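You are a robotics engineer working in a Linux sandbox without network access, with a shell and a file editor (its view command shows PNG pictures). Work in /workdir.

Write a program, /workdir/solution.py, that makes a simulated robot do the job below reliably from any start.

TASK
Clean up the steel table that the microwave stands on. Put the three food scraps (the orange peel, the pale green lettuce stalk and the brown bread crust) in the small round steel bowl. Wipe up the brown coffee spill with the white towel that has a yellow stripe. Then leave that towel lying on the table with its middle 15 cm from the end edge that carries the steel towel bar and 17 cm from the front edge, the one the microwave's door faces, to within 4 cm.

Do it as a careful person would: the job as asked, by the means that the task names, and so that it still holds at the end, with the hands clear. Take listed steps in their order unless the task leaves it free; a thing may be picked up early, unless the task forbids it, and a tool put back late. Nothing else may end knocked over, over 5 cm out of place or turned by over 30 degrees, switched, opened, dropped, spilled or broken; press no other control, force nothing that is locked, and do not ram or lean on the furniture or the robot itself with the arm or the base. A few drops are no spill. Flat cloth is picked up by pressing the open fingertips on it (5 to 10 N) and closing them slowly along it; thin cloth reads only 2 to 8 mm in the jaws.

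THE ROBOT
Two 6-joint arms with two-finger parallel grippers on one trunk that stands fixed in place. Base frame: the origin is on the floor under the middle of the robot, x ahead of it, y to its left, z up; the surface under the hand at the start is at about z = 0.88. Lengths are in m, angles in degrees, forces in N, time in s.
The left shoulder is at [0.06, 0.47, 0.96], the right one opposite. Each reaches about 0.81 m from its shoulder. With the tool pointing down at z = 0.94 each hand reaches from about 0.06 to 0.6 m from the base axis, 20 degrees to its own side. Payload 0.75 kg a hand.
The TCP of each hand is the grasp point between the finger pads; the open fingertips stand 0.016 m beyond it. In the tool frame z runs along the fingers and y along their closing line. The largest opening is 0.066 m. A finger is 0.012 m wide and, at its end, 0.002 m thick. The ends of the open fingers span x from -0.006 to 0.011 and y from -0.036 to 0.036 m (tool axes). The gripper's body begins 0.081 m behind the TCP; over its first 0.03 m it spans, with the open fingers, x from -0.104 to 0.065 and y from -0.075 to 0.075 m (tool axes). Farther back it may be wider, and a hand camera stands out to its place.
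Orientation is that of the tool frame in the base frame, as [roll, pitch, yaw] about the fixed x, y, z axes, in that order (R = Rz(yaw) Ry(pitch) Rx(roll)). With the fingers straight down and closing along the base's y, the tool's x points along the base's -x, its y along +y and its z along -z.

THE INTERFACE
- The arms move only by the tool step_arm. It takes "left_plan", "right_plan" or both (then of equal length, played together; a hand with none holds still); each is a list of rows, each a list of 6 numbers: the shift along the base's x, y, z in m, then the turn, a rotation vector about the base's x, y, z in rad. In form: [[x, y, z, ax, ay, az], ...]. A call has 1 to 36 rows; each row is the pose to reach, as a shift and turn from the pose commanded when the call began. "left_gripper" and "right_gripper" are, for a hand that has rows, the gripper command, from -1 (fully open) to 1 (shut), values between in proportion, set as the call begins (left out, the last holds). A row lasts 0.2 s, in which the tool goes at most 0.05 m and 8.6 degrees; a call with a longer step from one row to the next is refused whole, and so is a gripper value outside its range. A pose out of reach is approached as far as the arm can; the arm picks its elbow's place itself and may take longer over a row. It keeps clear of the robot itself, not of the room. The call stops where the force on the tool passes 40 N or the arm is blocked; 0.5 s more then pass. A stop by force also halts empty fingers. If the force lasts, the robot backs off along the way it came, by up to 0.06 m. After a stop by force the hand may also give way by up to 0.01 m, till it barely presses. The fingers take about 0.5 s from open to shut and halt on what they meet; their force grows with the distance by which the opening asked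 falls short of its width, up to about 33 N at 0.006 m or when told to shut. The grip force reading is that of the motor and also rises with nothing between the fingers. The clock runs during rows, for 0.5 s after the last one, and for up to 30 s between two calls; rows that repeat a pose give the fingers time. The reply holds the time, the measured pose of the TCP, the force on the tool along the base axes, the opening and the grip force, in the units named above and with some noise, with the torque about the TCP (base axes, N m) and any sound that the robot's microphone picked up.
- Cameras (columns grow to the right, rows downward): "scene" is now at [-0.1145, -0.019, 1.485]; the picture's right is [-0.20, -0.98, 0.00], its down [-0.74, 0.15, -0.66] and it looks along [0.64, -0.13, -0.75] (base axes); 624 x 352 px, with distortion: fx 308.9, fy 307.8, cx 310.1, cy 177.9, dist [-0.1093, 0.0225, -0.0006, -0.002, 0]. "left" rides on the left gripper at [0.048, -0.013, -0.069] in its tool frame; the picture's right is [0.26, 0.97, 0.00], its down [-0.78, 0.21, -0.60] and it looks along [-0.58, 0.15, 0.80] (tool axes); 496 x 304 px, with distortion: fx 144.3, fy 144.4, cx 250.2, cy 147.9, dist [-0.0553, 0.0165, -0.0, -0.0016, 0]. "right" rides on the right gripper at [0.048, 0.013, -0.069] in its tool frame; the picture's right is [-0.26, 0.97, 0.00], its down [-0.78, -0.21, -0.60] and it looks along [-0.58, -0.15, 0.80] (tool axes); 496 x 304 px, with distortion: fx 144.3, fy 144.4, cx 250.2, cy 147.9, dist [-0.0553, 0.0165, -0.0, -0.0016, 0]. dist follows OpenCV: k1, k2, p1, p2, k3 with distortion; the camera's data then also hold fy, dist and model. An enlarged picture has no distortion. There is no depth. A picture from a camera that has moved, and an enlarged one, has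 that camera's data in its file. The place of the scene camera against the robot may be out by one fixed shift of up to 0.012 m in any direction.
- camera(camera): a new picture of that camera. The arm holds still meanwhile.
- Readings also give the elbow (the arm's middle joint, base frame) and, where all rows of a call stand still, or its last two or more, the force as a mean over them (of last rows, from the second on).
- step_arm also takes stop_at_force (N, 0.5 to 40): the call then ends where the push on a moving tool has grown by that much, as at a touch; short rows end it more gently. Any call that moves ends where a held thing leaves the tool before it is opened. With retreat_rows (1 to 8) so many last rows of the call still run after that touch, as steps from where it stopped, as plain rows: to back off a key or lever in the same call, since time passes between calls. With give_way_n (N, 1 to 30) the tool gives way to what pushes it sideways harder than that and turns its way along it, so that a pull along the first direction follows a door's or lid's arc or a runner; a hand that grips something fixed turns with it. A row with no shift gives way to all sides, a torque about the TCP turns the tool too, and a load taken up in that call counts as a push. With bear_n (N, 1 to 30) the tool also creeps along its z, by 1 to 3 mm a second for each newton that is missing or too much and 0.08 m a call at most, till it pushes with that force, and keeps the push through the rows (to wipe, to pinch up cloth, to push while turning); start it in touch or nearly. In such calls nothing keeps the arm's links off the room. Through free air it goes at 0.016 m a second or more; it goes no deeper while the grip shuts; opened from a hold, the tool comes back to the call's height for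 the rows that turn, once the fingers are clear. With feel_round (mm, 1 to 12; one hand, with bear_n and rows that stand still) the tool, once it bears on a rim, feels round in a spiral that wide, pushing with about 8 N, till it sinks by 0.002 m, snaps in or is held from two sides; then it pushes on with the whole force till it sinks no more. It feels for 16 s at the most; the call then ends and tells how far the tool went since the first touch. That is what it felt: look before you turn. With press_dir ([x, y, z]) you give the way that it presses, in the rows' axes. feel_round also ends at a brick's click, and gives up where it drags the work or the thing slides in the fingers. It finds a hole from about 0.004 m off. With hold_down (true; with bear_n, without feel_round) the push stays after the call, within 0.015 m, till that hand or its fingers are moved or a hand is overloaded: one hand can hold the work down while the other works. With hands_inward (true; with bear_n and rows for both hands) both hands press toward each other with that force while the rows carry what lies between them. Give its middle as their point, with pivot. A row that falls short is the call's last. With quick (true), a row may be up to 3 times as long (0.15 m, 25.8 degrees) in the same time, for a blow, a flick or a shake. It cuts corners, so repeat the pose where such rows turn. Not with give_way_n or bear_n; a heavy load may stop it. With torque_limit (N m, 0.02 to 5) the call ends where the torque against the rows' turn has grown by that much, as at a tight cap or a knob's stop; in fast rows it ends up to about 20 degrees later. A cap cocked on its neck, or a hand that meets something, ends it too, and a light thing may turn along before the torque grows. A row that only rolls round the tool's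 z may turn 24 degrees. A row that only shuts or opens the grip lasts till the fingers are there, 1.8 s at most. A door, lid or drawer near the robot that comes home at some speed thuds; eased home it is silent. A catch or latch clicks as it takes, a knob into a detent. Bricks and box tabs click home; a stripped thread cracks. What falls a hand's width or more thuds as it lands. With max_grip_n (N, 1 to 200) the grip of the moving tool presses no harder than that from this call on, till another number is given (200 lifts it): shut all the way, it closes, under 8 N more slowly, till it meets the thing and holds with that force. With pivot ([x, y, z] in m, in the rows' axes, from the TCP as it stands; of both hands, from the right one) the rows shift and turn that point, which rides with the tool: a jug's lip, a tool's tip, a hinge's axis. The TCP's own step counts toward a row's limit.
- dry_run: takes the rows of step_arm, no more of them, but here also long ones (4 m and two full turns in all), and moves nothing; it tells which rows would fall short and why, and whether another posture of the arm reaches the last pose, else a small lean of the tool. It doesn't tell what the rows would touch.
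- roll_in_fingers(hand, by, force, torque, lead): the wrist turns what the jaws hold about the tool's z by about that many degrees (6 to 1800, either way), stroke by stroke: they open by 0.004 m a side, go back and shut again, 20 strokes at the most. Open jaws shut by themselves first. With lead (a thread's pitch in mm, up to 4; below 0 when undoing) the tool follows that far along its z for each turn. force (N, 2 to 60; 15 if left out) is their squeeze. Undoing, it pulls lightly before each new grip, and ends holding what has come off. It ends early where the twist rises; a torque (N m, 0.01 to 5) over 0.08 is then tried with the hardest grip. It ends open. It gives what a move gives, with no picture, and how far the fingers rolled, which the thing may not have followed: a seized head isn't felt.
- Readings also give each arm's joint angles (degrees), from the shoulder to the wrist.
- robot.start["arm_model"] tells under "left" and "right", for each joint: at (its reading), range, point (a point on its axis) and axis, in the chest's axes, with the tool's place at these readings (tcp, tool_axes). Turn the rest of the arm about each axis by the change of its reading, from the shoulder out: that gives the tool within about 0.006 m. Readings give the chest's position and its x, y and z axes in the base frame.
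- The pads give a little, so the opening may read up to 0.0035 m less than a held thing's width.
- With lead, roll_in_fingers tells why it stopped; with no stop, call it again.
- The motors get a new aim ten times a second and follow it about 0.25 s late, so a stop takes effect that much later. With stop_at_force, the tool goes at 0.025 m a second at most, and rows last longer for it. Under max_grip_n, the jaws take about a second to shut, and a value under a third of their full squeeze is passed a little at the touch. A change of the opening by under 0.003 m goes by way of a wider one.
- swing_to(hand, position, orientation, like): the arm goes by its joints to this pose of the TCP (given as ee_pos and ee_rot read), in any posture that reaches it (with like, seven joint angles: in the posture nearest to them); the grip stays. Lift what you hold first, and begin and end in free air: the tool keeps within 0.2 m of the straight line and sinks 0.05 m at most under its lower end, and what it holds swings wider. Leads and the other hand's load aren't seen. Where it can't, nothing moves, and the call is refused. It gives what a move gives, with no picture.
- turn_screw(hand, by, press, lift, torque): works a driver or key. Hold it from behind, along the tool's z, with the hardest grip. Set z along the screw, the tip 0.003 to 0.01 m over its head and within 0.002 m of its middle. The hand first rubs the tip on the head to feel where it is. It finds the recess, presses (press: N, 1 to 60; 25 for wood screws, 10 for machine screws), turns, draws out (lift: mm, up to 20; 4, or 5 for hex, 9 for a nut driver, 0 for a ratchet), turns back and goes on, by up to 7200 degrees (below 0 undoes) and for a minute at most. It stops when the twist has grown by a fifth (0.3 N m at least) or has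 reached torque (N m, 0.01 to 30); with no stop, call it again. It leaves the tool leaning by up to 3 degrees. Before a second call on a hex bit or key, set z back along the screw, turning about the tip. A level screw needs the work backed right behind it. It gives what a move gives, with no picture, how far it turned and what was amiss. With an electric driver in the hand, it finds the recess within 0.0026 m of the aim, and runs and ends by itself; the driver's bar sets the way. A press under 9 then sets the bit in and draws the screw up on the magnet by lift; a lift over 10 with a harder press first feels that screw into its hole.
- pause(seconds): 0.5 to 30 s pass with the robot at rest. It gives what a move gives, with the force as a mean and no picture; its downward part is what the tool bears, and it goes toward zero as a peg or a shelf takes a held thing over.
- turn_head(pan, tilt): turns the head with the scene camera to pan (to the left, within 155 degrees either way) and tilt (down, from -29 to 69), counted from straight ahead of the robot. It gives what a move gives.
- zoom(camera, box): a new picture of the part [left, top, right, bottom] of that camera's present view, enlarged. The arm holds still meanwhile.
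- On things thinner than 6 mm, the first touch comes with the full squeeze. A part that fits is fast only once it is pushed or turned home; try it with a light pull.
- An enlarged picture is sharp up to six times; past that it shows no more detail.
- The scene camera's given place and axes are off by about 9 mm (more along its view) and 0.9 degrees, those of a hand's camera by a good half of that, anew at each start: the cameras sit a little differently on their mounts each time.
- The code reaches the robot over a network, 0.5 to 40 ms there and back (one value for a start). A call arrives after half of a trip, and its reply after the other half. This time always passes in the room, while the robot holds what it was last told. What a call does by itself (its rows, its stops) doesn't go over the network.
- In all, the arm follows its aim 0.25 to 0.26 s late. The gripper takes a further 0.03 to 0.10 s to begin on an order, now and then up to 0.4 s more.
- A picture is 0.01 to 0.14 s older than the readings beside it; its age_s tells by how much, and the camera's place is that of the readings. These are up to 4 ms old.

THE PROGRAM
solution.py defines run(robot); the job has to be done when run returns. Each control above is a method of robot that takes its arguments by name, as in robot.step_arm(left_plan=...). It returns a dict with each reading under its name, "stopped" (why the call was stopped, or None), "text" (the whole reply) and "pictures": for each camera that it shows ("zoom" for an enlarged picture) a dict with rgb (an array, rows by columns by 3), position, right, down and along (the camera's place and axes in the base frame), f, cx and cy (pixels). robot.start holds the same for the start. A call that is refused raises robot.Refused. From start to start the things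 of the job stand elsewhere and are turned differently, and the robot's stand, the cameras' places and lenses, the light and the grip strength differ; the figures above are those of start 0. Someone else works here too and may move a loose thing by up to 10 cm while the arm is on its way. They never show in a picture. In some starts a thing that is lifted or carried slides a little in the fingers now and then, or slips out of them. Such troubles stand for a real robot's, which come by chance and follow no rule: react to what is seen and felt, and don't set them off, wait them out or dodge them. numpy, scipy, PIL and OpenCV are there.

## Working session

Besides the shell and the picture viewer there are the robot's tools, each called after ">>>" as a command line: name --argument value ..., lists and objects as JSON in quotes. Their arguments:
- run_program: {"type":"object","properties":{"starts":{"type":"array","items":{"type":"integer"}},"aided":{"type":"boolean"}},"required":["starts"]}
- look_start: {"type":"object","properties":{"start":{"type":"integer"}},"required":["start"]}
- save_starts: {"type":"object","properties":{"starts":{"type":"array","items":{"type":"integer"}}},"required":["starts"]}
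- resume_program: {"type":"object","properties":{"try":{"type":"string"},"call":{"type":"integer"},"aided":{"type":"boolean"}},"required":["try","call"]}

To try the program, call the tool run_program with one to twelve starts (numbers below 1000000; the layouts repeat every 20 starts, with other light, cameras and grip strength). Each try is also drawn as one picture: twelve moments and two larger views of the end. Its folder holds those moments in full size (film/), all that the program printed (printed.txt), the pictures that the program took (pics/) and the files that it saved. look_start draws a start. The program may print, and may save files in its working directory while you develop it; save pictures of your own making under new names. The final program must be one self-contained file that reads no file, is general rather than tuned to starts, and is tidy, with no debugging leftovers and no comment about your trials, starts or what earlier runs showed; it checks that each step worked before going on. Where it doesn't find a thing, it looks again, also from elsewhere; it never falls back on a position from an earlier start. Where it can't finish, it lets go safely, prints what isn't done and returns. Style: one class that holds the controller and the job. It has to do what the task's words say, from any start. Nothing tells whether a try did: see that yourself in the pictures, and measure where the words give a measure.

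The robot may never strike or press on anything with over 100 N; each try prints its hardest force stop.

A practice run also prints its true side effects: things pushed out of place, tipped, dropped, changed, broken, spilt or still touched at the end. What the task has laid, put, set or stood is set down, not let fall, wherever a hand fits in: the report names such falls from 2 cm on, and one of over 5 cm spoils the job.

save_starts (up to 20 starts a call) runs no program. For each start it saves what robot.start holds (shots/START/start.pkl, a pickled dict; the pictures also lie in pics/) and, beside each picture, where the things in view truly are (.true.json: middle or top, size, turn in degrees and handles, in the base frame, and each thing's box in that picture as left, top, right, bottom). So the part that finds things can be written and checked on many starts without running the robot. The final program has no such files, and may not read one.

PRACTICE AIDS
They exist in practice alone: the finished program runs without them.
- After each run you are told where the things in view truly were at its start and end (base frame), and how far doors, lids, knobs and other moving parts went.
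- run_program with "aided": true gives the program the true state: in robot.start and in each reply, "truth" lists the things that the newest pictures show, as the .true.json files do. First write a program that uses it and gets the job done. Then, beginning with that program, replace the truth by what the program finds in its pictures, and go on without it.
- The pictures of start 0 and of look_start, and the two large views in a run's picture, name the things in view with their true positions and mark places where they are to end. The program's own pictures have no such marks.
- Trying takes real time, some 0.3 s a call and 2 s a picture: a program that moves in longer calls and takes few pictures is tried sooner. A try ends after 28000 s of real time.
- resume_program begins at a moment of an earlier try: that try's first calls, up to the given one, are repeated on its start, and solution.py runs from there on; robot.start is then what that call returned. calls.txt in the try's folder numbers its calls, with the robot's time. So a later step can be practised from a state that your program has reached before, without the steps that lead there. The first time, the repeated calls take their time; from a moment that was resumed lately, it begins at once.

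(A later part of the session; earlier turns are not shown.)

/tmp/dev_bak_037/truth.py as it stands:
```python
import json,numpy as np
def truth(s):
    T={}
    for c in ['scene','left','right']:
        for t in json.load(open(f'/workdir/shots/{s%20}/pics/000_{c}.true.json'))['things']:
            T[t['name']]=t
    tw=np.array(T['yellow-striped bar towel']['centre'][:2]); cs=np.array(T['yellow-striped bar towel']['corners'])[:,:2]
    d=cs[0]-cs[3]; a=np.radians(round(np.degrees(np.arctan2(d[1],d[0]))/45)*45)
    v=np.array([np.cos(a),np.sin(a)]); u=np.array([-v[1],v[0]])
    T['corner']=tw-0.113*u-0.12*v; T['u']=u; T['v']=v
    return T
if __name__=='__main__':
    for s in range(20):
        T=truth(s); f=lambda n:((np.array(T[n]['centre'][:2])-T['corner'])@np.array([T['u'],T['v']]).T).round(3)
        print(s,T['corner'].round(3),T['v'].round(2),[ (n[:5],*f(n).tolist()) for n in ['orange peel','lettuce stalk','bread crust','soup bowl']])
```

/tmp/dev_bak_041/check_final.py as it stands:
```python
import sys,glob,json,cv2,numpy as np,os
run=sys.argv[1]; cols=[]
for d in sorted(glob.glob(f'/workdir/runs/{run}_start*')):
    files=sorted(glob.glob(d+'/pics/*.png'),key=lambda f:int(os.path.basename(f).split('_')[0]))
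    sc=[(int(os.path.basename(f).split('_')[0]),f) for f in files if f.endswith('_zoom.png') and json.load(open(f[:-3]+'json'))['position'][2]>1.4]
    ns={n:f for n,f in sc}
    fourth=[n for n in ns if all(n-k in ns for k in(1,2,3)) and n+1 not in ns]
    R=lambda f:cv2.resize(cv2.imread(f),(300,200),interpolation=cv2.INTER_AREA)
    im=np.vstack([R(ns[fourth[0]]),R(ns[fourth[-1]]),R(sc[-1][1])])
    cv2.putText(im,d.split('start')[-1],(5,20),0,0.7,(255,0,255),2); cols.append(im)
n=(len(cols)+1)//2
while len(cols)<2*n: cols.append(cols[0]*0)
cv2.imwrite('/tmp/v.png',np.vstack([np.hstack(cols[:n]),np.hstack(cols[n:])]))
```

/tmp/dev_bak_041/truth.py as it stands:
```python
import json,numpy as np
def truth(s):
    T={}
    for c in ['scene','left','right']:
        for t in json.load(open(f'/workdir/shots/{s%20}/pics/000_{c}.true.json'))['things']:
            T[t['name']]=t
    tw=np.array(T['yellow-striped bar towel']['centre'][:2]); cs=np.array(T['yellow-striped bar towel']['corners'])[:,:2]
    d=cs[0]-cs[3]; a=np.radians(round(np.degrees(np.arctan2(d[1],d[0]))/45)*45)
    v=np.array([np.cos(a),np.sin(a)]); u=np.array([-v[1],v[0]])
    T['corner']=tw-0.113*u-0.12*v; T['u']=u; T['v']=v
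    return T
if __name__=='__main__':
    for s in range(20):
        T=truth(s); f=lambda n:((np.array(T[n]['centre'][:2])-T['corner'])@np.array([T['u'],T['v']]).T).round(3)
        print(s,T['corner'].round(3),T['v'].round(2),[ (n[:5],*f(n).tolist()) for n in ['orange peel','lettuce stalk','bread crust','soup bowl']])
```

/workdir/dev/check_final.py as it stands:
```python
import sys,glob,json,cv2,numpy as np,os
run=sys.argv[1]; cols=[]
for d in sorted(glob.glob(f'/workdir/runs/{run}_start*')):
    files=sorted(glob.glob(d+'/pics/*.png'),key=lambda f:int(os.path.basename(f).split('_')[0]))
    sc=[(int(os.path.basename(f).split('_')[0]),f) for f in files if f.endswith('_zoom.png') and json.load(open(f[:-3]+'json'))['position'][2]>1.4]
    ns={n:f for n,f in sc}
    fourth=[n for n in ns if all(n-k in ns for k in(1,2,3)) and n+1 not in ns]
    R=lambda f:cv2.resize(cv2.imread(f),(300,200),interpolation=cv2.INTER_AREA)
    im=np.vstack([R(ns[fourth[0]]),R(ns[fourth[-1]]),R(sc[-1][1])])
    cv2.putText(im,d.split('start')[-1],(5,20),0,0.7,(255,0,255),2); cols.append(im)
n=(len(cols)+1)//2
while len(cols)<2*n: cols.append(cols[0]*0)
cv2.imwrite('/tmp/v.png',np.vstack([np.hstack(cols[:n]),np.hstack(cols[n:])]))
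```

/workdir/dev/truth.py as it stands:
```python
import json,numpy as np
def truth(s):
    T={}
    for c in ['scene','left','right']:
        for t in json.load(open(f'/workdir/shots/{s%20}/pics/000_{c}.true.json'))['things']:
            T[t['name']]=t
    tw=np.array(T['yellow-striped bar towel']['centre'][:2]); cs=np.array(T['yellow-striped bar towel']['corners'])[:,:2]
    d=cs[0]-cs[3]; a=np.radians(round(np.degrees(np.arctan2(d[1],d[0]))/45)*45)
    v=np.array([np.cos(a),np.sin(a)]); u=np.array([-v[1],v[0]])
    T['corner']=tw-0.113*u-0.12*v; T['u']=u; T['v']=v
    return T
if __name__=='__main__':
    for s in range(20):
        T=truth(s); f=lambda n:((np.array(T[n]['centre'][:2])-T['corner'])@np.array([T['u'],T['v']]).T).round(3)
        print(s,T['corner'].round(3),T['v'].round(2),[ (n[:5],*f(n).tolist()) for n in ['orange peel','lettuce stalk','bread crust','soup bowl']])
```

View /tmp/v.png

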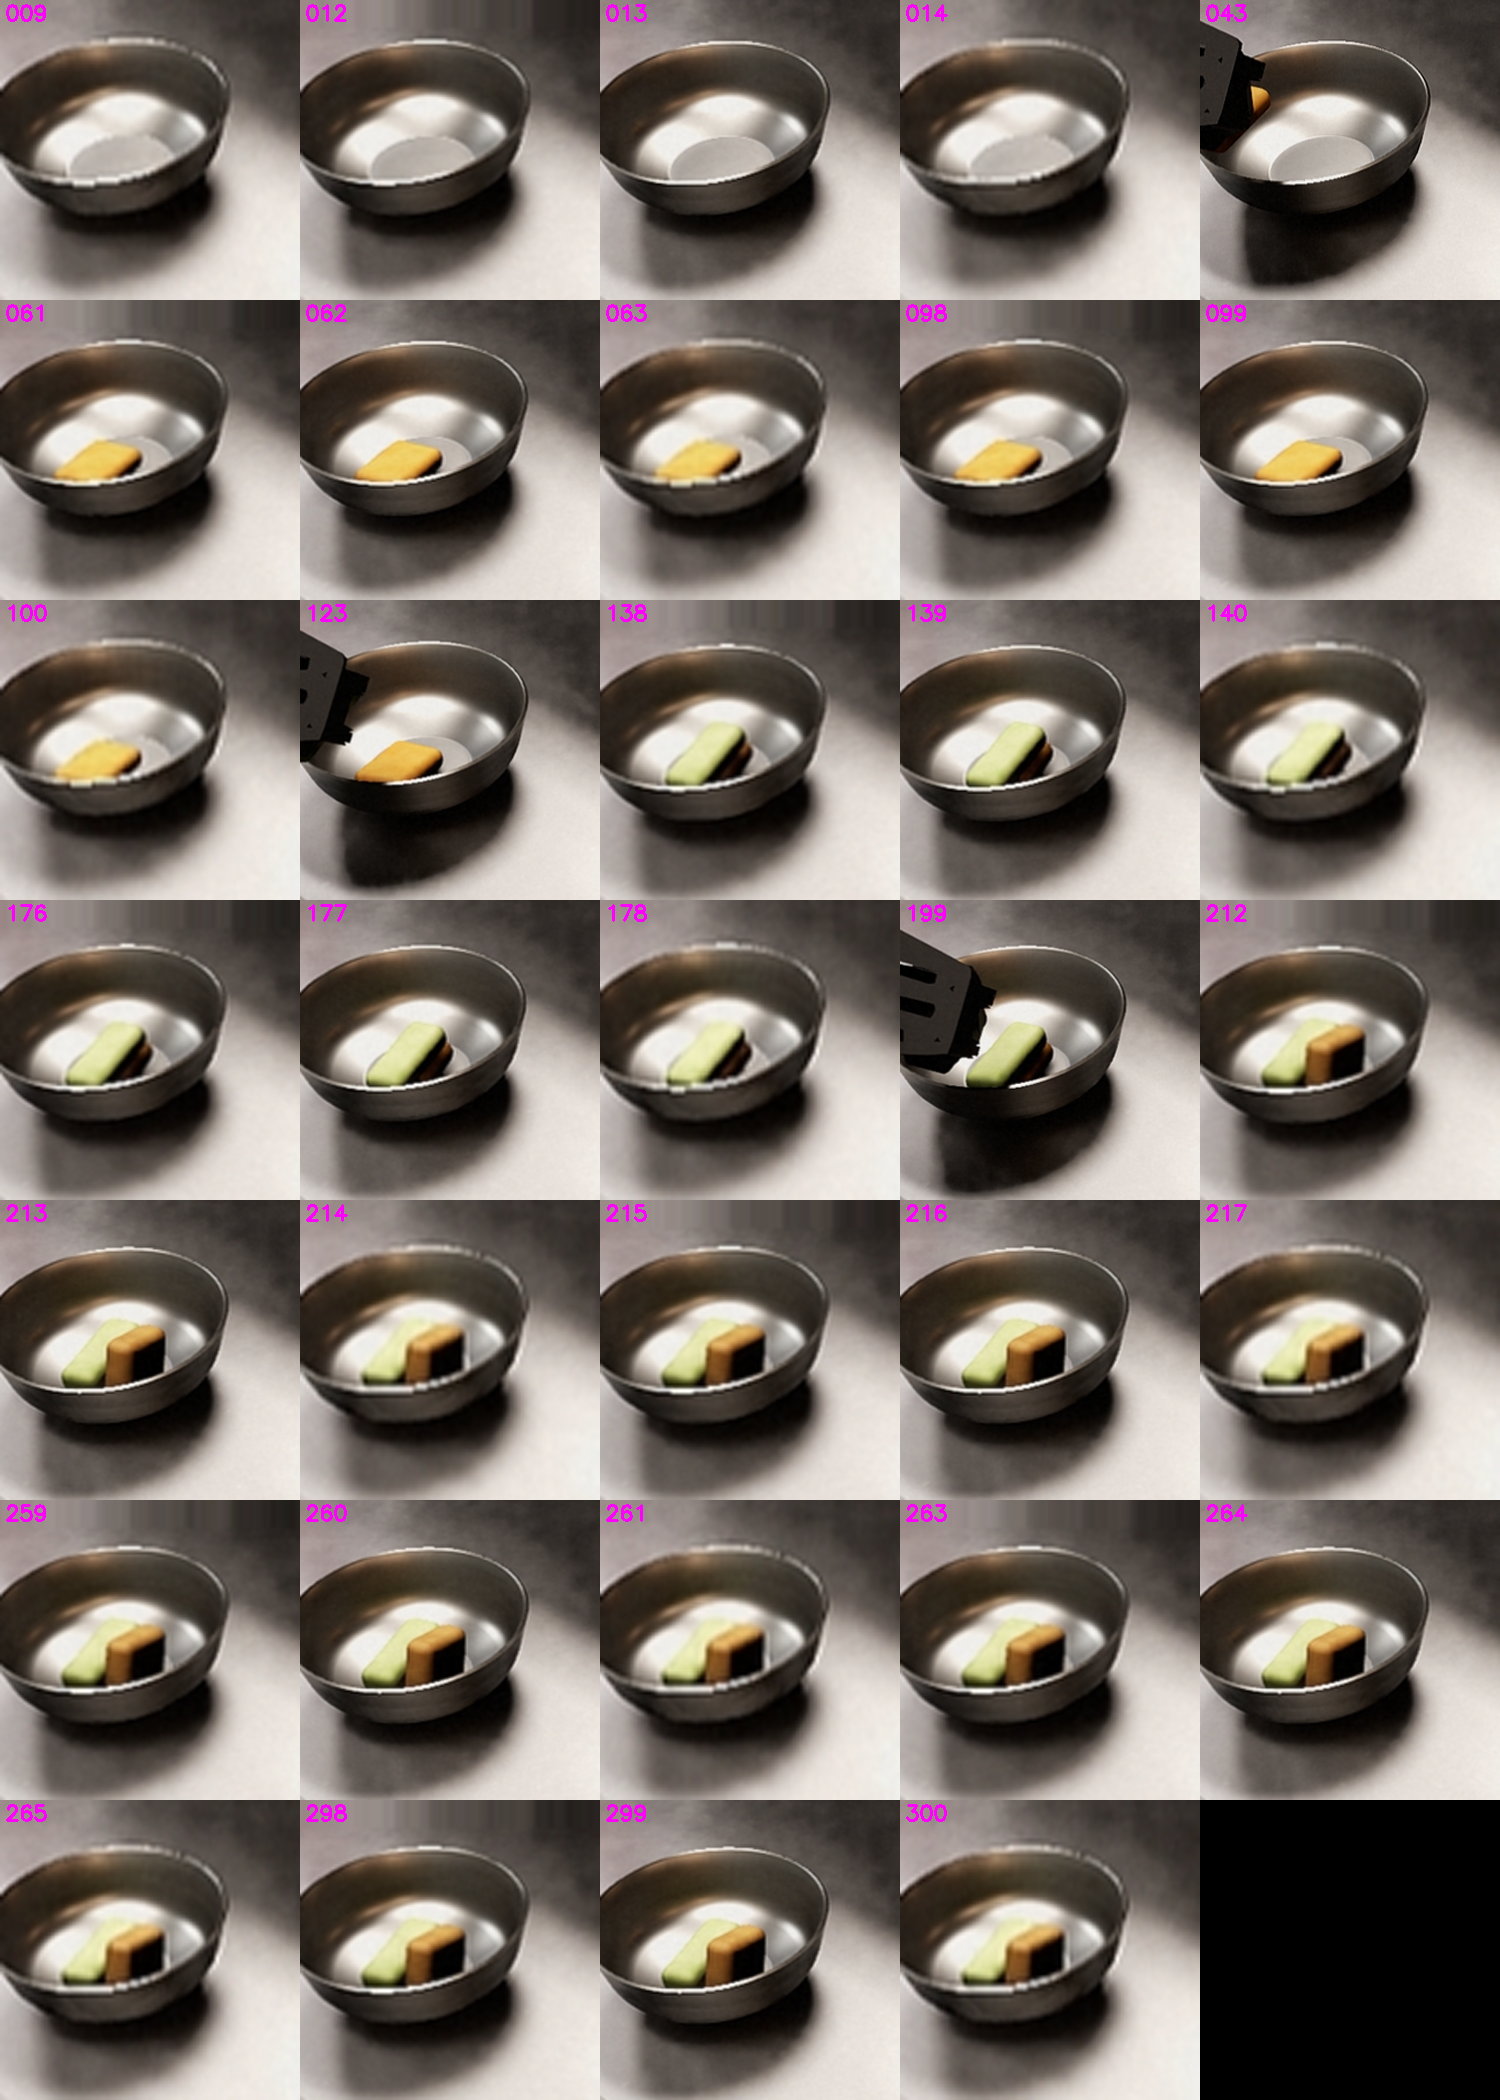

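>>> run_program --starts '[910,911,912,913,914,915,916,917,918,919]'

```text
start 910: the program ran to its end; ended at 383 s after 231 calls; force stops 0; side effects: none; picture: runs/048_start910/film.png
truly, at the start (base frame, m): orange peel middle [0.456, -0.047, 0.887], turned 62.0 degrees; soup bowl middle [0.68, 0.178, 0.906], turned 100.0 degrees; lettuce stalk middle [0.409, -0.011, 0.888], turned 33.0 degrees; bread crust middle [0.665, -0.175, 0.889], turned -60.0 degrees; yellow-striped bar towel middle [0.39, -0.173, 0.884], its own corners [[0.38, -0.058, 0.881], [0.374, -0.063, 0.883], [0.379, -0.067, 0.884], [0.385, -0.068, 0.885]], 26% lying open; microwave table top [0.798, -0.147, 0.88], turned -135.0 degrees; microwave time dial middle [0.724, -0.142, 1.037], turned to 0.0 degrees (shut 0.0, open 330.0)
truly, at the end (base frame, m): orange peel middle [0.676, 0.178, 0.894], turned 64.0 degrees; soup bowl middle [0.669, 0.181, 0.906], turned 100.0 degrees; lettuce stalk middle [0.649, 0.181, 0.909], turned 7.0 degrees; bread crust middle [0.677, 0.179, 0.926], turned 64.0 degrees; yellow-striped bar towel middle [0.443, -0.181, 0.885], its own corners [[0.432, -0.065, 0.881], [0.426, -0.069, 0.882], [0.44, -0.08, 0.884], [0.467, -0.095, 0.885]], 26% lying open; microwave table top [0.798, -0.147, 0.88], turned -135.0 degrees
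truly, parts that move: microwave time dial turns from 0 (shut) to 330 (open) degrees: 0 at the start, 0 to 0 on the way, 0 at the end; microwave start button slides from 0 (shut) to 2 (open) mm: -0 at the start, -0 to -0 on the way, -0 at the end; microwave stop button slides from 0 (shut) to 2 (open) mm: -0 at the start, -0 to -0 on the way, -0 at the end; microwave door turns from 0 (shut) to 100 (open) degrees: 0 at the start, 0 to 0 on the way, 0 at the end; microwave turntable turns from 0 (shut) to 90 (open) degrees: 0 at the start, 0 to 0 on the way, 0 at the end
Looking again, because a scrap is no longer where it was.
Done: putting the scraps in the bowl.
Done: leaving the bowl in its place.
Done: wiping up the spill.
Done: laying the towel in its place.

start 911: the program ran to its end; ended at 377 s after 244 calls; force stops 0; side effects: none; picture: runs/048_start911/film.png
truly, at the start (base frame, m): orange peel middle [0.265, 0.458, 0.887], turned 117.0 degrees; soup bowl middle [0.345, 0.6, 0.906], turned -55.0 degrees; lettuce stalk middle [0.48, 0.421, 0.888], turned -69.0 degrees; bread crust middle [0.526, 0.568, 0.889], turned -102.0 degrees; yellow-striped bar towel middle [0.348, 0.303, 0.884], its own corners [[0.26, 0.377, 0.881], [0.259, 0.37, 0.883], [0.265, 0.37, 0.884], [0.271, 0.374, 0.885]], 26% lying open; microwave time dial middle [0.563, 0.561, 1.037], turned to 0.0 degrees (shut 0.0, open 330.0); microwave start button middle [0.572, 0.54, 0.929], slid to -0.0 (shut 0.0, open 0.002); microwave stop button middle [0.572, 0.584, 0.929], slid to -0.0 (shut 0.0, open 0.002)
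truly, at the end (base frame, m): orange peel middle [0.319, 0.597, 0.91], turned -158.0 degrees; soup bowl middle [0.345, 0.598, 0.906], turned -58.0 degrees; lettuce stalk middle [0.359, 0.613, 0.902], turned 31.0 degrees; bread crust middle [0.356, 0.578, 0.909], turned -142.0 degrees; yellow-striped bar towel middle [0.397, 0.336, 0.886], its own corners [[0.321, 0.431, 0.881], [0.313, 0.394, 0.883], [0.318, 0.398, 0.884], [0.328, 0.402, 0.886]], 28% lying open
truly, parts that move: microwave time dial turns from 0 (shut) to 330 (open) degrees: 0 at the start, 0 to 0 on the way, 0 at the end; microwave start button slides from 0 (shut) to 2 (open) mm: -0 at the start, -0 to -0 on the way, -0 at the end; microwave stop button slides from 0 (shut) to 2 (open) mm: -0 at the start, -0 to -0 on the way, -0 at the end; microwave door turns from 0 (shut) to 100 (open) degrees: 0 at the start, 0 to 0 on the way, 0 at the end; microwave turntable turns from 0 (shut) to 90 (open) degrees: 0 at the start, 0 to 0 on the way, 0 at the end
Looking again, because a scrap is no longer where it was.
Done: putting the scraps in the bowl.
Done: leaving the bowl in its place.
Done: wiping up the spill.
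Done: laying the towel in its place.

start 912: the program ran to its end; ended at 375 s after 229 calls; force stops 0; side effects: none; picture: runs/048_start912/film.png
truly, at the start (base frame, m): orange peel middle [0.319, -0.197, 0.887], turned -8.0 degrees; soup bowl middle [0.467, 0.045, 0.906], turned 169.0 degrees; lettuce stalk middle [0.402, -0.209, 0.888], turned -24.0 degrees; bread crust middle [0.56, -0.131, 0.889], turned 134.0 degrees; yellow-striped bar towel middle [0.398, -0.347, 0.884], its own corners [[0.31, -0.273, 0.881], [0.309, -0.28, 0.883], [0.315, -0.28, 0.884], [0.32, -0.276, 0.885]], 26% lying open; oil bottle lid middle [0.48, 0.58, 1.083], turned -90.0 degrees; hot sauce bottle lid middle [0.55, 0.48, 1.083], turned -90.0 degrees; oil bottle middle [0.48, 0.58, 0.984], turned -90.0 degrees; hot sauce bottle middle [0.55, 0.48, 0.984], turned -90.0 degrees; dip cup middle [0.42, 0.75, 0.898], turned -90.0 degrees; microwave time dial middle [0.613, -0.089, 1.037], turned to 0.0 degrees (shut 0.0, open 330.0); microwave start button middle [0.622, -0.111, 0.929], slid to -0.0 (shut 0.0, open 0.002)
truly, at the end (base frame, m): orange peel middle [0.465, 0.033, 0.894], turned 50.0 degrees; soup bowl middle [0.467, 0.038, 0.906], turned 167.0 degrees; lettuce stalk middle [0.455, 0.025, 0.909], turned 53.0 degrees; bread crust middle [0.476, 0.064, 0.912], turned 157.0 degrees; yellow-striped bar towel middle [0.448, -0.306, 0.884], its own corners [[0.376, -0.22, 0.881], [0.374, -0.225, 0.882], [0.381, -0.225, 0.884], [0.389, -0.222, 0.885]], 27% lying open; oil bottle lid middle [0.48, 0.58, 1.083], turned -90.0 degrees; dip cup middle [0.42, 0.75, 0.898], turned -90.0 degrees; oil bottle middle [0.48, 0.58, 0.984],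 turned -90.0 degrees
truly, parts that move: microwave time dial turns from 0 (shut) to 330 (open) degrees: 0 at the start, 0 to 0 on the way, 0 at the end; microwave start button slides from 0 (shut) to 2 (open) mm: -0 at the start, -0 to -0 on the way, -0 at the end; microwave stop button slides from 0 (shut) to 2 (open) mm: -0 at the start, -0 to -0 on the way, -0 at the end; microwave door turns from 0 (shut) to 100 (open) degrees: 0 at the start, 0 to 0 on the way, 0 at the end; microwave turntable turns from 0 (shut) to 90 (open) degrees: 0 at the start, 0 to 0 on the way, 0 at the end
Done: putting the scraps in the bowl.
Done: leaving the bowl in its place.
Looking again, because the towel is not between the fingers.
Done: wiping up the spill.
Done: laying the towel in its place.

start 913: the program ran to its end; ended at 424 s after 253 calls; force stops 0; side effects: none; picture: runs/048_start913/film.png
truly, at the start (base frame, m): orange peel middle [0.331, -0.182, 0.887], turned 97.0 degrees; soup bowl middle [0.463, 0.097, 0.906], turned -38.0 degrees; lettuce stalk middle [0.463, -0.119, 0.888], turned -30.0 degrees; bread crust middle [0.434, -0.04, 0.889], turned -55.0 degrees; yellow-striped bar towel middle [0.398, -0.347, 0.884], its own corners [[0.31, -0.273, 0.881], [0.309, -0.28, 0.883], [0.315, -0.28, 0.884], [0.32, -0.276, 0.885]], 26% lying open; oil bottle lid middle [0.48, 0.58, 1.083], turned -90.0 degrees; hot sauce bottle lid middle [0.55, 0.48, 1.083], turned -90.0 degrees; oil bottle middle [0.48, 0.58, 0.984], turned -90.0 degrees; hot sauce bottle middle [0.55, 0.48, 0.984], turned -90.0 degrees; microwave time dial middle [0.613, -0.089, 1.037], turned to 0.0 degrees (shut 0.0, open 330.0); dip cup middle [0.42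, 0.75, 0.898], turned -90.0 degrees; microwave start button middle [0.622, -0.111, 0.929], slid to -0.0 (shut 0.0, open 0.002); microwave stop button middle [0.622, -0.067, 0.929], slid to -0.0 (shut 0.0, open 0.002); microwave door middle [0.638, 0.156, 1.031], turned to 0.0 degrees (shut 0.0, open 100.0); dip cup middle [0.42, 0.85, 0.898], turned -90.0 degrees
truly, at the end (base frame, m): orange peel middle [0.453, 0.086, 0.898], turned 127.0 degrees; soup bowl middle [0.463, 0.098, 0.906], turned -39.0 degrees; lettuce stalk middle [0.467, 0.12, 0.901], turned -42.0 degrees; bread crust middle [0.487, 0.085, 0.911], turned -28.0 degrees; yellow-striped bar towel middle [0.445, -0.308, 0.885], its own corners [[0.381, -0.217, 0.881], [0.379, -0.222, 0.882], [0.387, -0.222, 0.885], [0.397, -0.216, 0.885]], 27% lying open; oil bottle lid middle [0.48, 0.58, 1.083], turned -90.0 degrees; dip cup middle [0.42, 0.75, 0.898], turned -90.0 degrees; oil bottle middle [0.48, 0.58, 0.984], turned -90.0 degrees; dip cup middle [0.42, 0.85, 0.898], turned -90.0 degrees
truly, parts that move: microwave time dial turns from 0 (shut) to 330 (open) degrees: 0 at the start, 0 to 0 on the way, 0 at the end; microwave start button slides from 0 (shut) to 2 (open) mm: -0 at the start, -0 to -0 on the way, -0 at the end; microwave stop button slides from 0 (shut) to 2 (open) mm: -0 at the start, -0 to -0 on the way, -0 at the end; microwave door turns from 0 (shut) to 100 (open) degrees: 0 at the start, 0 to 0 on the way, 0 at the end; microwave turntable turns from 0 (shut) to 90 (open) degrees: 0 at the start, 0 to 0 on the way, 0 at the end
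Looking again, because a scrap is no longer where it was.
Done: putting the scraps in the bowl.
Done: leaving the bowl in its place.
Looking again, because the towel is not between the fingers.
Done: wiping up the spill.
Done: laying the towel in its place.

start 914: the program ran to its end; ended at 402 s after 235 calls; force stops 0; side effects: none; picture: runs/048_start914/film.png
truly, at the start (base frame, m): orange peel middle [0.305, -0.16, 0.887], turned -102.0 degrees; soup bowl middle [0.33, 0.182, 0.906], turned -15.0 degrees; lettuce stalk middle [0.401, -0.151, 0.888], turned 160.0 degrees; bread crust middle [0.462, 0.084, 0.889], turned -137.0 degrees; yellow-striped bar towel middle [0.348, -0.297, 0.884], its own corners [[0.26, -0.223, 0.881], [0.259, -0.23, 0.883], [0.265, -0.23, 0.884], [0.271, -0.226, 0.885]], 26% lying open; microwave table top [0.618, 0.01, 0.88], turned -90.0 degrees; hot sauce bottle lid middle [0.5, 0.53, 1.083], turned -90.0 degrees; oil bottle lid middle [0.43, 0.63, 1.083], turned -90.0 degrees; hot sauce bottle middle [0.5, 0.53, 0.984], turned -90.0 degrees; oil bottle middle [0.43, 0.63, 0.984], turned -90.0 degrees; microwave door middle [0.588, 0.206, 1.031], turned to 0.0 degrees (shut 0.0, open 100.0); microwave time dial middle [0.563, -0.038, 1.037], turned to 0.0 degrees (shut 0.0, open 330.0); dip cup middle [0.37, 0.8, 0.898], turned -90.0 degrees; microwave start button middle [0.572, -0.06, 0.929], slid to -0.0 (shut 0.0, open 0.002); microwave stop button middle [0.572, -0.016, 0.929], slid to -0.0 (shut 0.0, open 0.002)
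truly, at the end (base frame, m): orange peel middle [0.329, 0.181, 0.894], turned -60.0 degrees; soup bowl middle [0.33, 0.181, 0.906], turned -15.0 degrees; lettuce stalk middle [0.336, 0.158, 0.919], turned 92.0 degrees; bread crust middle [0.35, 0.197, 0.91], turned -167.0 degrees; yellow-striped bar towel middle [0.388, -0.254, 0.885], its own corners [[0.317, -0.163, 0.881], [0.316, -0.168, 0.882], [0.306, -0.189, 0.884], [0.316, -0.205, 0.886]], 27% lying open; microwave table top [0.618, 0.01, 0.88], turned -90.0 degrees; oil bottle lid middle [0.43, 0.63, 1.083], turned -90.0 degrees; oil bottle middle [0.43, 0.63, 0.984], turned -90.0 degrees; hot sauce bottle lid middle [0.5, 0.53, 1.083], turned -90.0 degrees; hot sauce bottle middle [0.5, 0.53, 0.984], turned -90.0 degrees
truly, parts that move: microwave door turns from 0 (shut) to 100 (open) degrees: 0 at the start, 0 to 0 on the way, 0 at the end; microwave time dial turns from 0 (shut) to 330 (open) degrees: 0 at the start, 0 to 0 on the way, 0 at the end; microwave start button slides from 0 (shut) to 2 (open) mm: -0 at the start, -0 to -0 on the way, -0 at the end; microwave stop button slides from 0 (shut) to 2 (open) mm: -0 at the start, -0 to -0 on the way, -0 at the end; microwave turntable turns from 0 (shut) to 90 (open) degrees: 0 at the start, 0 to 0 on the way, 0 at the end
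Done: putting the scraps in the bowl.
Done: leaving the bowl in its place.
Done: wiping up the spill.
Done: laying the towel in its place.

start 915: the program ran to its end; ended at 329 s after 202 calls; force stops 0; side effects: none; picture: runs/048_start915/film.png
truly, at the start (base frame, m): orange peel middle [0.461, -0.085, 0.887], turned -104.0 degrees; soup bowl middle [0.6, 0.012, 0.906], turned -61.0 degrees; lettuce stalk middle [0.616, -0.17, 0.888], turned -140.0 degrees; bread crust middle [0.667, -0.339, 0.889], turned -122.0 degrees; yellow-striped bar towel middle [0.39, -0.244, 0.884], its own corners [[0.38, -0.129, 0.881], [0.374, -0.133, 0.883], [0.379, -0.138, 0.884], [0.385, -0.139, 0.885]], 26% lying open
truly, at the end (base frame, m): orange peel middle [0.594, 0.008, 0.911], turned -140.0 degrees; soup bowl middle [0.597, 0.011, 0.906], turned -60.0 degrees; lettuce stalk middle [0.592, 0.011, 0.896], turned -140.0 degrees; bread crust middle [0.618, 0.037, 0.915], turned -49.0 degrees; yellow-striped bar towel middle [0.441, -0.251, 0.884], its own corners [[0.438, -0.136, 0.881], [0.431, -0.14, 0.883], [0.436, -0.144, 0.884], [0.439, -0.148, 0.886]], 27% lying open
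truly, parts that move: microwave time dial turns from 0 (shut) to 330 (open) degrees: 0 at the start, 0 to 0 on the way, 0 at the end; microwave start button slides from 0 (shut) to 2 (open) mm: -0 at the start, -0 to -0 on the way, -0 at the end; microwave stop button slides from 0 (shut) to 2 (open) mm: -0 at the start, -0 to -0 on the way, -0 at the end; microwave door turns from 0 (shut) to 100 (open) degrees: 0 at the start, 0 to 0 on the way, 0 at the end; microwave turntable turns from 0 (shut) to 90 (open) degrees: 0 at the start, 0 to 0 on the way, 0 at the end
Done: putting the scraps in the bowl.
Done: leaving the bowl in its place.
Done: wiping up the spill.
Done: laying the towel in its place.

start 916: the program ran to its end; ended at 361 s after 213 calls; force stops 0; side effects: none; picture: runs/048_start916/film.png
truly, at the start (base frame, m): orange peel middle [0.407, -0.118, 0.887], turned -179.0 degrees; soup bowl middle [0.308, 0.057, 0.906], turned -103.0 degrees; lettuce stalk middle [0.378, -0.236, 0.888], turned -109.0 degrees; bread crust middle [0.473, 0.064, 0.889], turned -37.0 degrees; yellow-striped bar towel middle [0.348, -0.397, 0.884], its own corners [[0.26, -0.323, 0.881], [0.259, -0.33, 0.883], [0.265, -0.33, 0.884], [0.27, -0.326, 0.885]], 26% lying open; oil bottle lid middle [0.43, 0.53, 1.083], turned -90.0 degrees; hot sauce bottle lid middle [0.5, 0.43, 1.083], turned -90.0 degrees; oil bottle middle [0.43, 0.53, 0.984], turned -90.0 degrees; hot sauce bottle middle [0.5, 0.43, 0.984], turned -90.0 degrees; dip cup middle [0.37, 0.7, 0.898], turned -90.0 degrees; microwave time dial middle [0.563, -0.139, 1.037], turned to 0.0 degrees (shut 0.0, open 330.0); microwave start button middle [0.572, -0.161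, 0.929], slid to -0.0 (shut 0.0, open 0.002); dip cup middle [0.37, 0.8, 0.898], turned -90.0 degrees; microwave stop button middle [0.572, -0.117, 0.929], slid to -0.0 (shut 0.0, open 0.002)
truly, at the end (base frame, m): orange peel middle [0.293, 0.087, 0.912], turned -94.0 degrees; soup bowl middle [0.305, 0.064, 0.906], turned -103.0 degrees; lettuce stalk middle [0.314, 0.042, 0.914], turned -147.0 degrees; bread crust middle [0.311, 0.058, 0.897], turned -56.0 degrees; yellow-striped bar towel middle [0.394, -0.353, 0.884], its own corners [[0.319, -0.266, 0.881], [0.318, -0.271, 0.883], [0.323, -0.273, 0.884], [0.333, -0.274, 0.886]], 27% lying open; oil bottle lid middle [0.43, 0.53, 1.083], turned -90.0 degrees; dip cup middle [0.37, 0.7, 0.898], turned -90.0 degrees; oil bottle middle [0.43, 0.53, 0.984], turned -90.0 degrees
truly, parts that move: microwave time dial turns from 0 (shut) to 330 (open) degrees: 0 at the start, 0 to 0 on the way, 0 at the end; microwave start button slides from 0 (shut) to 2 (open) mm: -0 at the start, -0 to -0 on the way, -0 at the end; microwave stop button slides from 0 (shut) to 2 (open) mm: -0 at the start, -0 to -0 on the way, -0 at the end; microwave door turns from 0 (shut) to 100 (open) degrees: 0 at the start, 0 to 0 on the way, 0 at the end; microwave turntable turns from 0 (shut) to 90 (open) degrees: 0 at the start, 0 to 0 on the way, 0 at the end
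Looking again, because a scrap is no longer where it was.
Done: putting the scraps in the bowl.
Done: leaving the bowl in its place.
Done: wiping up the spill.
Done: laying the towel in its place.

start 917: the program ran to its end; ended at 416 s after 249 calls; force stops 0; side effects: none; picture: runs/048_start917/film.png
truly, at the start (base frame, m): orange peel middle [0.523, -0.049, 0.887], turned -171.0 degrees; soup bowl middle [0.701, 0.106, 0.906], turned 138.0 degrees; lettuce stalk middle [0.528, -0.137, 0.888], turned 31.0 degrees; bread crust middle [0.721, -0.148, 0.889], turned -41.0 degrees; yellow-striped bar towel middle [0.425, -0.208, 0.884], its own corners [[0.415, -0.094, 0.881], [0.409, -0.098, 0.883], [0.414, -0.102, 0.884], [0.42, -0.104, 0.885]], 26% lying open
truly, at the end (base frame, m): orange peel middle [0.681, 0.116, 0.896], turned -126.0 degrees; soup bowl middle [0.686, 0.108, 0.906], turned 136.0 degrees; lettuce stalk middle [0.676, 0.124, 0.911], turned 149.0 degrees; bread crust middle [0.668, 0.087, 0.91], turned 48.0 degrees; yellow-striped bar towel middle [0.482, -0.213, 0.884], its own corners [[0.488, -0.1, 0.881], [0.481, -0.104, 0.883], [0.486, -0.109, 0.884], [0.488, -0.108, 0.886]], 27% lying open; microwave table top [0.833, -0.182, 0.88], turned -135.0 degrees
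truly, parts that move: microwave time dial turns from 0 (shut) to 330 (open) degrees: 0 at the start, 0 to 0 on the way, 0 at the end; microwave start button slides from 0 (shut) to 2 (open) mm: -0 at the start, -0 to -0 on the way, -0 at the end; microwave stop button slides from 0 (shut) to 2 (open) mm: -0 at the start, -0 to -0 on the way, -0 at the end; microwave door turns from 0 (shut) to 100 (open) degrees: 0 at the start, 0 to 0 on the way, 0 at the end; microwave turntable turns from 0 (shut) to 90 (open) degrees: 0 at the start, 0 to 0 on the way, 0 at the end
Done: putting the scraps in the bowl.
Done: leaving the bowl in its place.
Done: wiping up the spill.
Done: laying the towel in its place.

start 918: the program ran to its end; ended at 426 s after 244 calls; force stops 0; side effects: none; picture: runs/048_start918/film.png
truly, at the start (base frame, m): orange peel middle [0.322, -0.192, 0.887], turned 24.0 degrees; soup bowl middle [0.4, 0.09, 0.906], turned 85.0 degrees; lettuce stalk middle [0.406, -0.179, 0.888], turned -43.0 degrees; bread crust middle [0.539, 0.063, 0.889], turned 55.0 degrees; yellow-striped bar towel middle [0.348, -0.297, 0.884], its own corners [[0.26, -0.223, 0.881], [0.259, -0.23, 0.883], [0.265, -0.23, 0.884], [0.271, -0.226, 0.885]], 26% lying open; oil bottle lid middle [0.43, 0.63, 1.083], turned -90.0 degrees; hot sauce bottle lid middle [0.5, 0.53, 1.083], turned -90.0 degrees; oil bottle middle [0.43, 0.63, 0.984], turned -90.0 degrees; hot sauce bottle middle [0.5, 0.53, 0.984], turned -90.0 degrees; microwave door middle [0.588, 0.206, 1.031], turned to 0.0 degrees (shut 0.0, open 100.0); microwave time dial middle [0.563, -0.038, 1.037], turned to 0.0 degrees (shut 0.0, open 330.0); dip cup middle [0.37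, 0.8, 0.898], turned -90.0 degrees
truly, at the end (base frame, m): orange peel middle [0.4, 0.086, 0.894], turned 53.0 degrees; soup bowl middle [0.393, 0.091, 0.906], turned 96.0 degrees; lettuce stalk middle [0.399, 0.111, 0.909], turned 82.0 degrees; bread crust middle [0.358, 0.101, 0.908], turned 73.0 degrees; yellow-striped bar towel middle [0.401, -0.244, 0.885], its own corners [[0.327, -0.152, 0.881], [0.32, -0.171, 0.883], [0.327, -0.169, 0.884], [0.331, -0.173, 0.886]], 26% lying open; microwave table top [0.618, 0.01, 0.88], turned -90.0 degrees; oil bottle lid middle [0.43, 0.63, 1.083], turned -90.0 degrees; oil bottle middle [0.43, 0.63, 0.984], turned -90.0 degrees; dip cup middle [0.37, 0.8, 0.898], turned -90.0 degrees; hot sauce bottle lid middle [0.5, 0.53, 1.083], turned -90.0 degrees; dip cup middle [0.37, 0.9, 0.898], turned -90.0 degrees; hot sauce bottle middle [0.5, 0.53, 0.984], turned -90.0 degrees
truly, parts that move: microwave door turns from 0 (shut) to 100 (open) degrees: 0 at the start, 0 to 0 on the way, 0 at the end; microwave time dial turns from 0 (shut) to 330 (open) degrees: 0 at the start, 0 to 0 on the way, 0 at the end; microwave stop button slides from 0 (shut) to 2 (open) mm: -0 at the start, -0 to -0 on the way, -0 at the end; microwave start button slides from 0 (shut) to 2 (open) mm: -0 at the start, -0 to -0 on the way, -0 at the end; microwave turntable turns from 0 (shut) to 90 (open) degrees: 0 at the start, 0 to 0 on the way, 0 at the end
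Done: putting the scraps in the bowl.
Done: leaving the bowl in its place.
Done: wiping up the spill.
Done: laying the towel in its place.

start 919: the program ran to its end; ended at 405 s after 236 calls; force stops 0; side effects: none; picture: runs/048_start919/film.png
truly, at the start (base frame, m): orange peel middle [0.291, 0.062, 0.887], turned 15.0 degrees; soup bowl middle [0.38, 0.226, 0.906], turned 11.0 degrees; lettuce stalk middle [0.359, 0.015, 0.888], turned 95.0 degrees; bread crust middle [0.427, 0.073, 0.889], turned -164.0 degrees; yellow-striped bar towel middle [0.348, -0.297, 0.884], its own corners [[0.26, -0.223, 0.881], [0.259, -0.23, 0.883], [0.265, -0.23, 0.884], [0.271, -0.226, 0.885]], 26% lying open; microwave time dial middle [0.563, -0.038, 1.037], turned to 0.0 degrees (shut 0.0, open 330.0); microwave door middle [0.588, 0.206, 1.031], turned to 0.0 degrees (shut 0.0, open 100.0); microwave stop button middle [0.572, -0.016, 0.929], slid to -0.0 (shut 0.0, open 0.002); microwave start button middle [0.572, -0.06, 0.929], slid to -0.0 (shut 0.0, open 0.002)
truly, at the end (base frame, m): orange peel middle [0.402, 0.216, 0.917], turned -37.0 degrees; soup bowl middle [0.388, 0.223, 0.906], turned 9.0 degrees; lettuce stalk middle [0.407, 0.209, 0.902], turned 145.0 degrees; bread crust middle [0.367, 0.243, 0.903], turned -129.0 degrees; yellow-striped bar towel middle [0.397, -0.267, 0.886], its own corners [[0.306, -0.19, 0.881], [0.306, -0.196, 0.882], [0.336, -0.193, 0.884], [0.314, -0.236, 0.884]], 27% lying open; microwave table top [0.618, 0.01, 0.88], turned -90.0 degrees; oil bottle lid middle [0.43, 0.63, 1.083], turned -90.0 degrees; oil bottle middle [0.43, 0.63, 0.984], turned -90.0 degrees; hot sauce bottle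 lid middle [0.5, 0.53, 1.083], turned -90.0 degrees; hot sauce bottle middle [0.5, 0.53, 0.984], turned -90.0 degrees
truly, parts that move: microwave time dial turns from 0 (shut) to 330 (open) degrees: 0 at the start, 0 to 0 on the way, 0 at the end; microwave door turns from 0 (shut) to 100 (open) degrees: 0 at the start, 0 to 0 on the way, 0 at the end; microwave stop button slides from 0 (shut) to 2 (open) mm: -0 at the start, -0 to -0 on the way, -0 at the end; microwave start button slides from 0 (shut) to 2 (open) mm: -0 at the start, -0 to -0 on the way, -0 at the end; microwave turntable turns from 0 (shut) to 90 (open) degrees: 0 at the start, 0 to 0 on the way, 0 at the end
Looking again, because a scrap is no longer where it was.
Done: putting the scraps in the bowl.
Done: leaving the bowl in its place.
Done: wiping up the spill.
Done: laying the towel in its place.
```

```bash
cd /workdir && python3 dev/check_final.py 048; python3 - <<'E'
import sys,numpy as np
sys.path.insert(0,'dev')
from truth import truth
ends={910:(0.443,-0.181),911:(0.397,0.336),912:(0.448,-0.306),913:(0.445,-0.308),914:(0.388,-0.254),915:(0.441,-0.251),916:(0.394,-0.353),917:(0.482,-0.213),918:(0.401,-0.244),919:(0.397,-0.267)}
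for s,p in ends.items():
    T=truth(s); g=T['corner']+0.15*T['u']+0.17*T['v']
    print(s,round(np.linalg.norm(g-p)*1000),'mm')
E
cmp solution.py runs/048_start919/solution.py && cmp solution.py runs/046_start900/solution.py && echo same
```

```text
910 9 mm
911 4 mm
912 4 mm
913 4 mm
914 12 mm
915 11 mm
916 8 mm
917 6 mm
918 16 mm
919 7 mm
same
```

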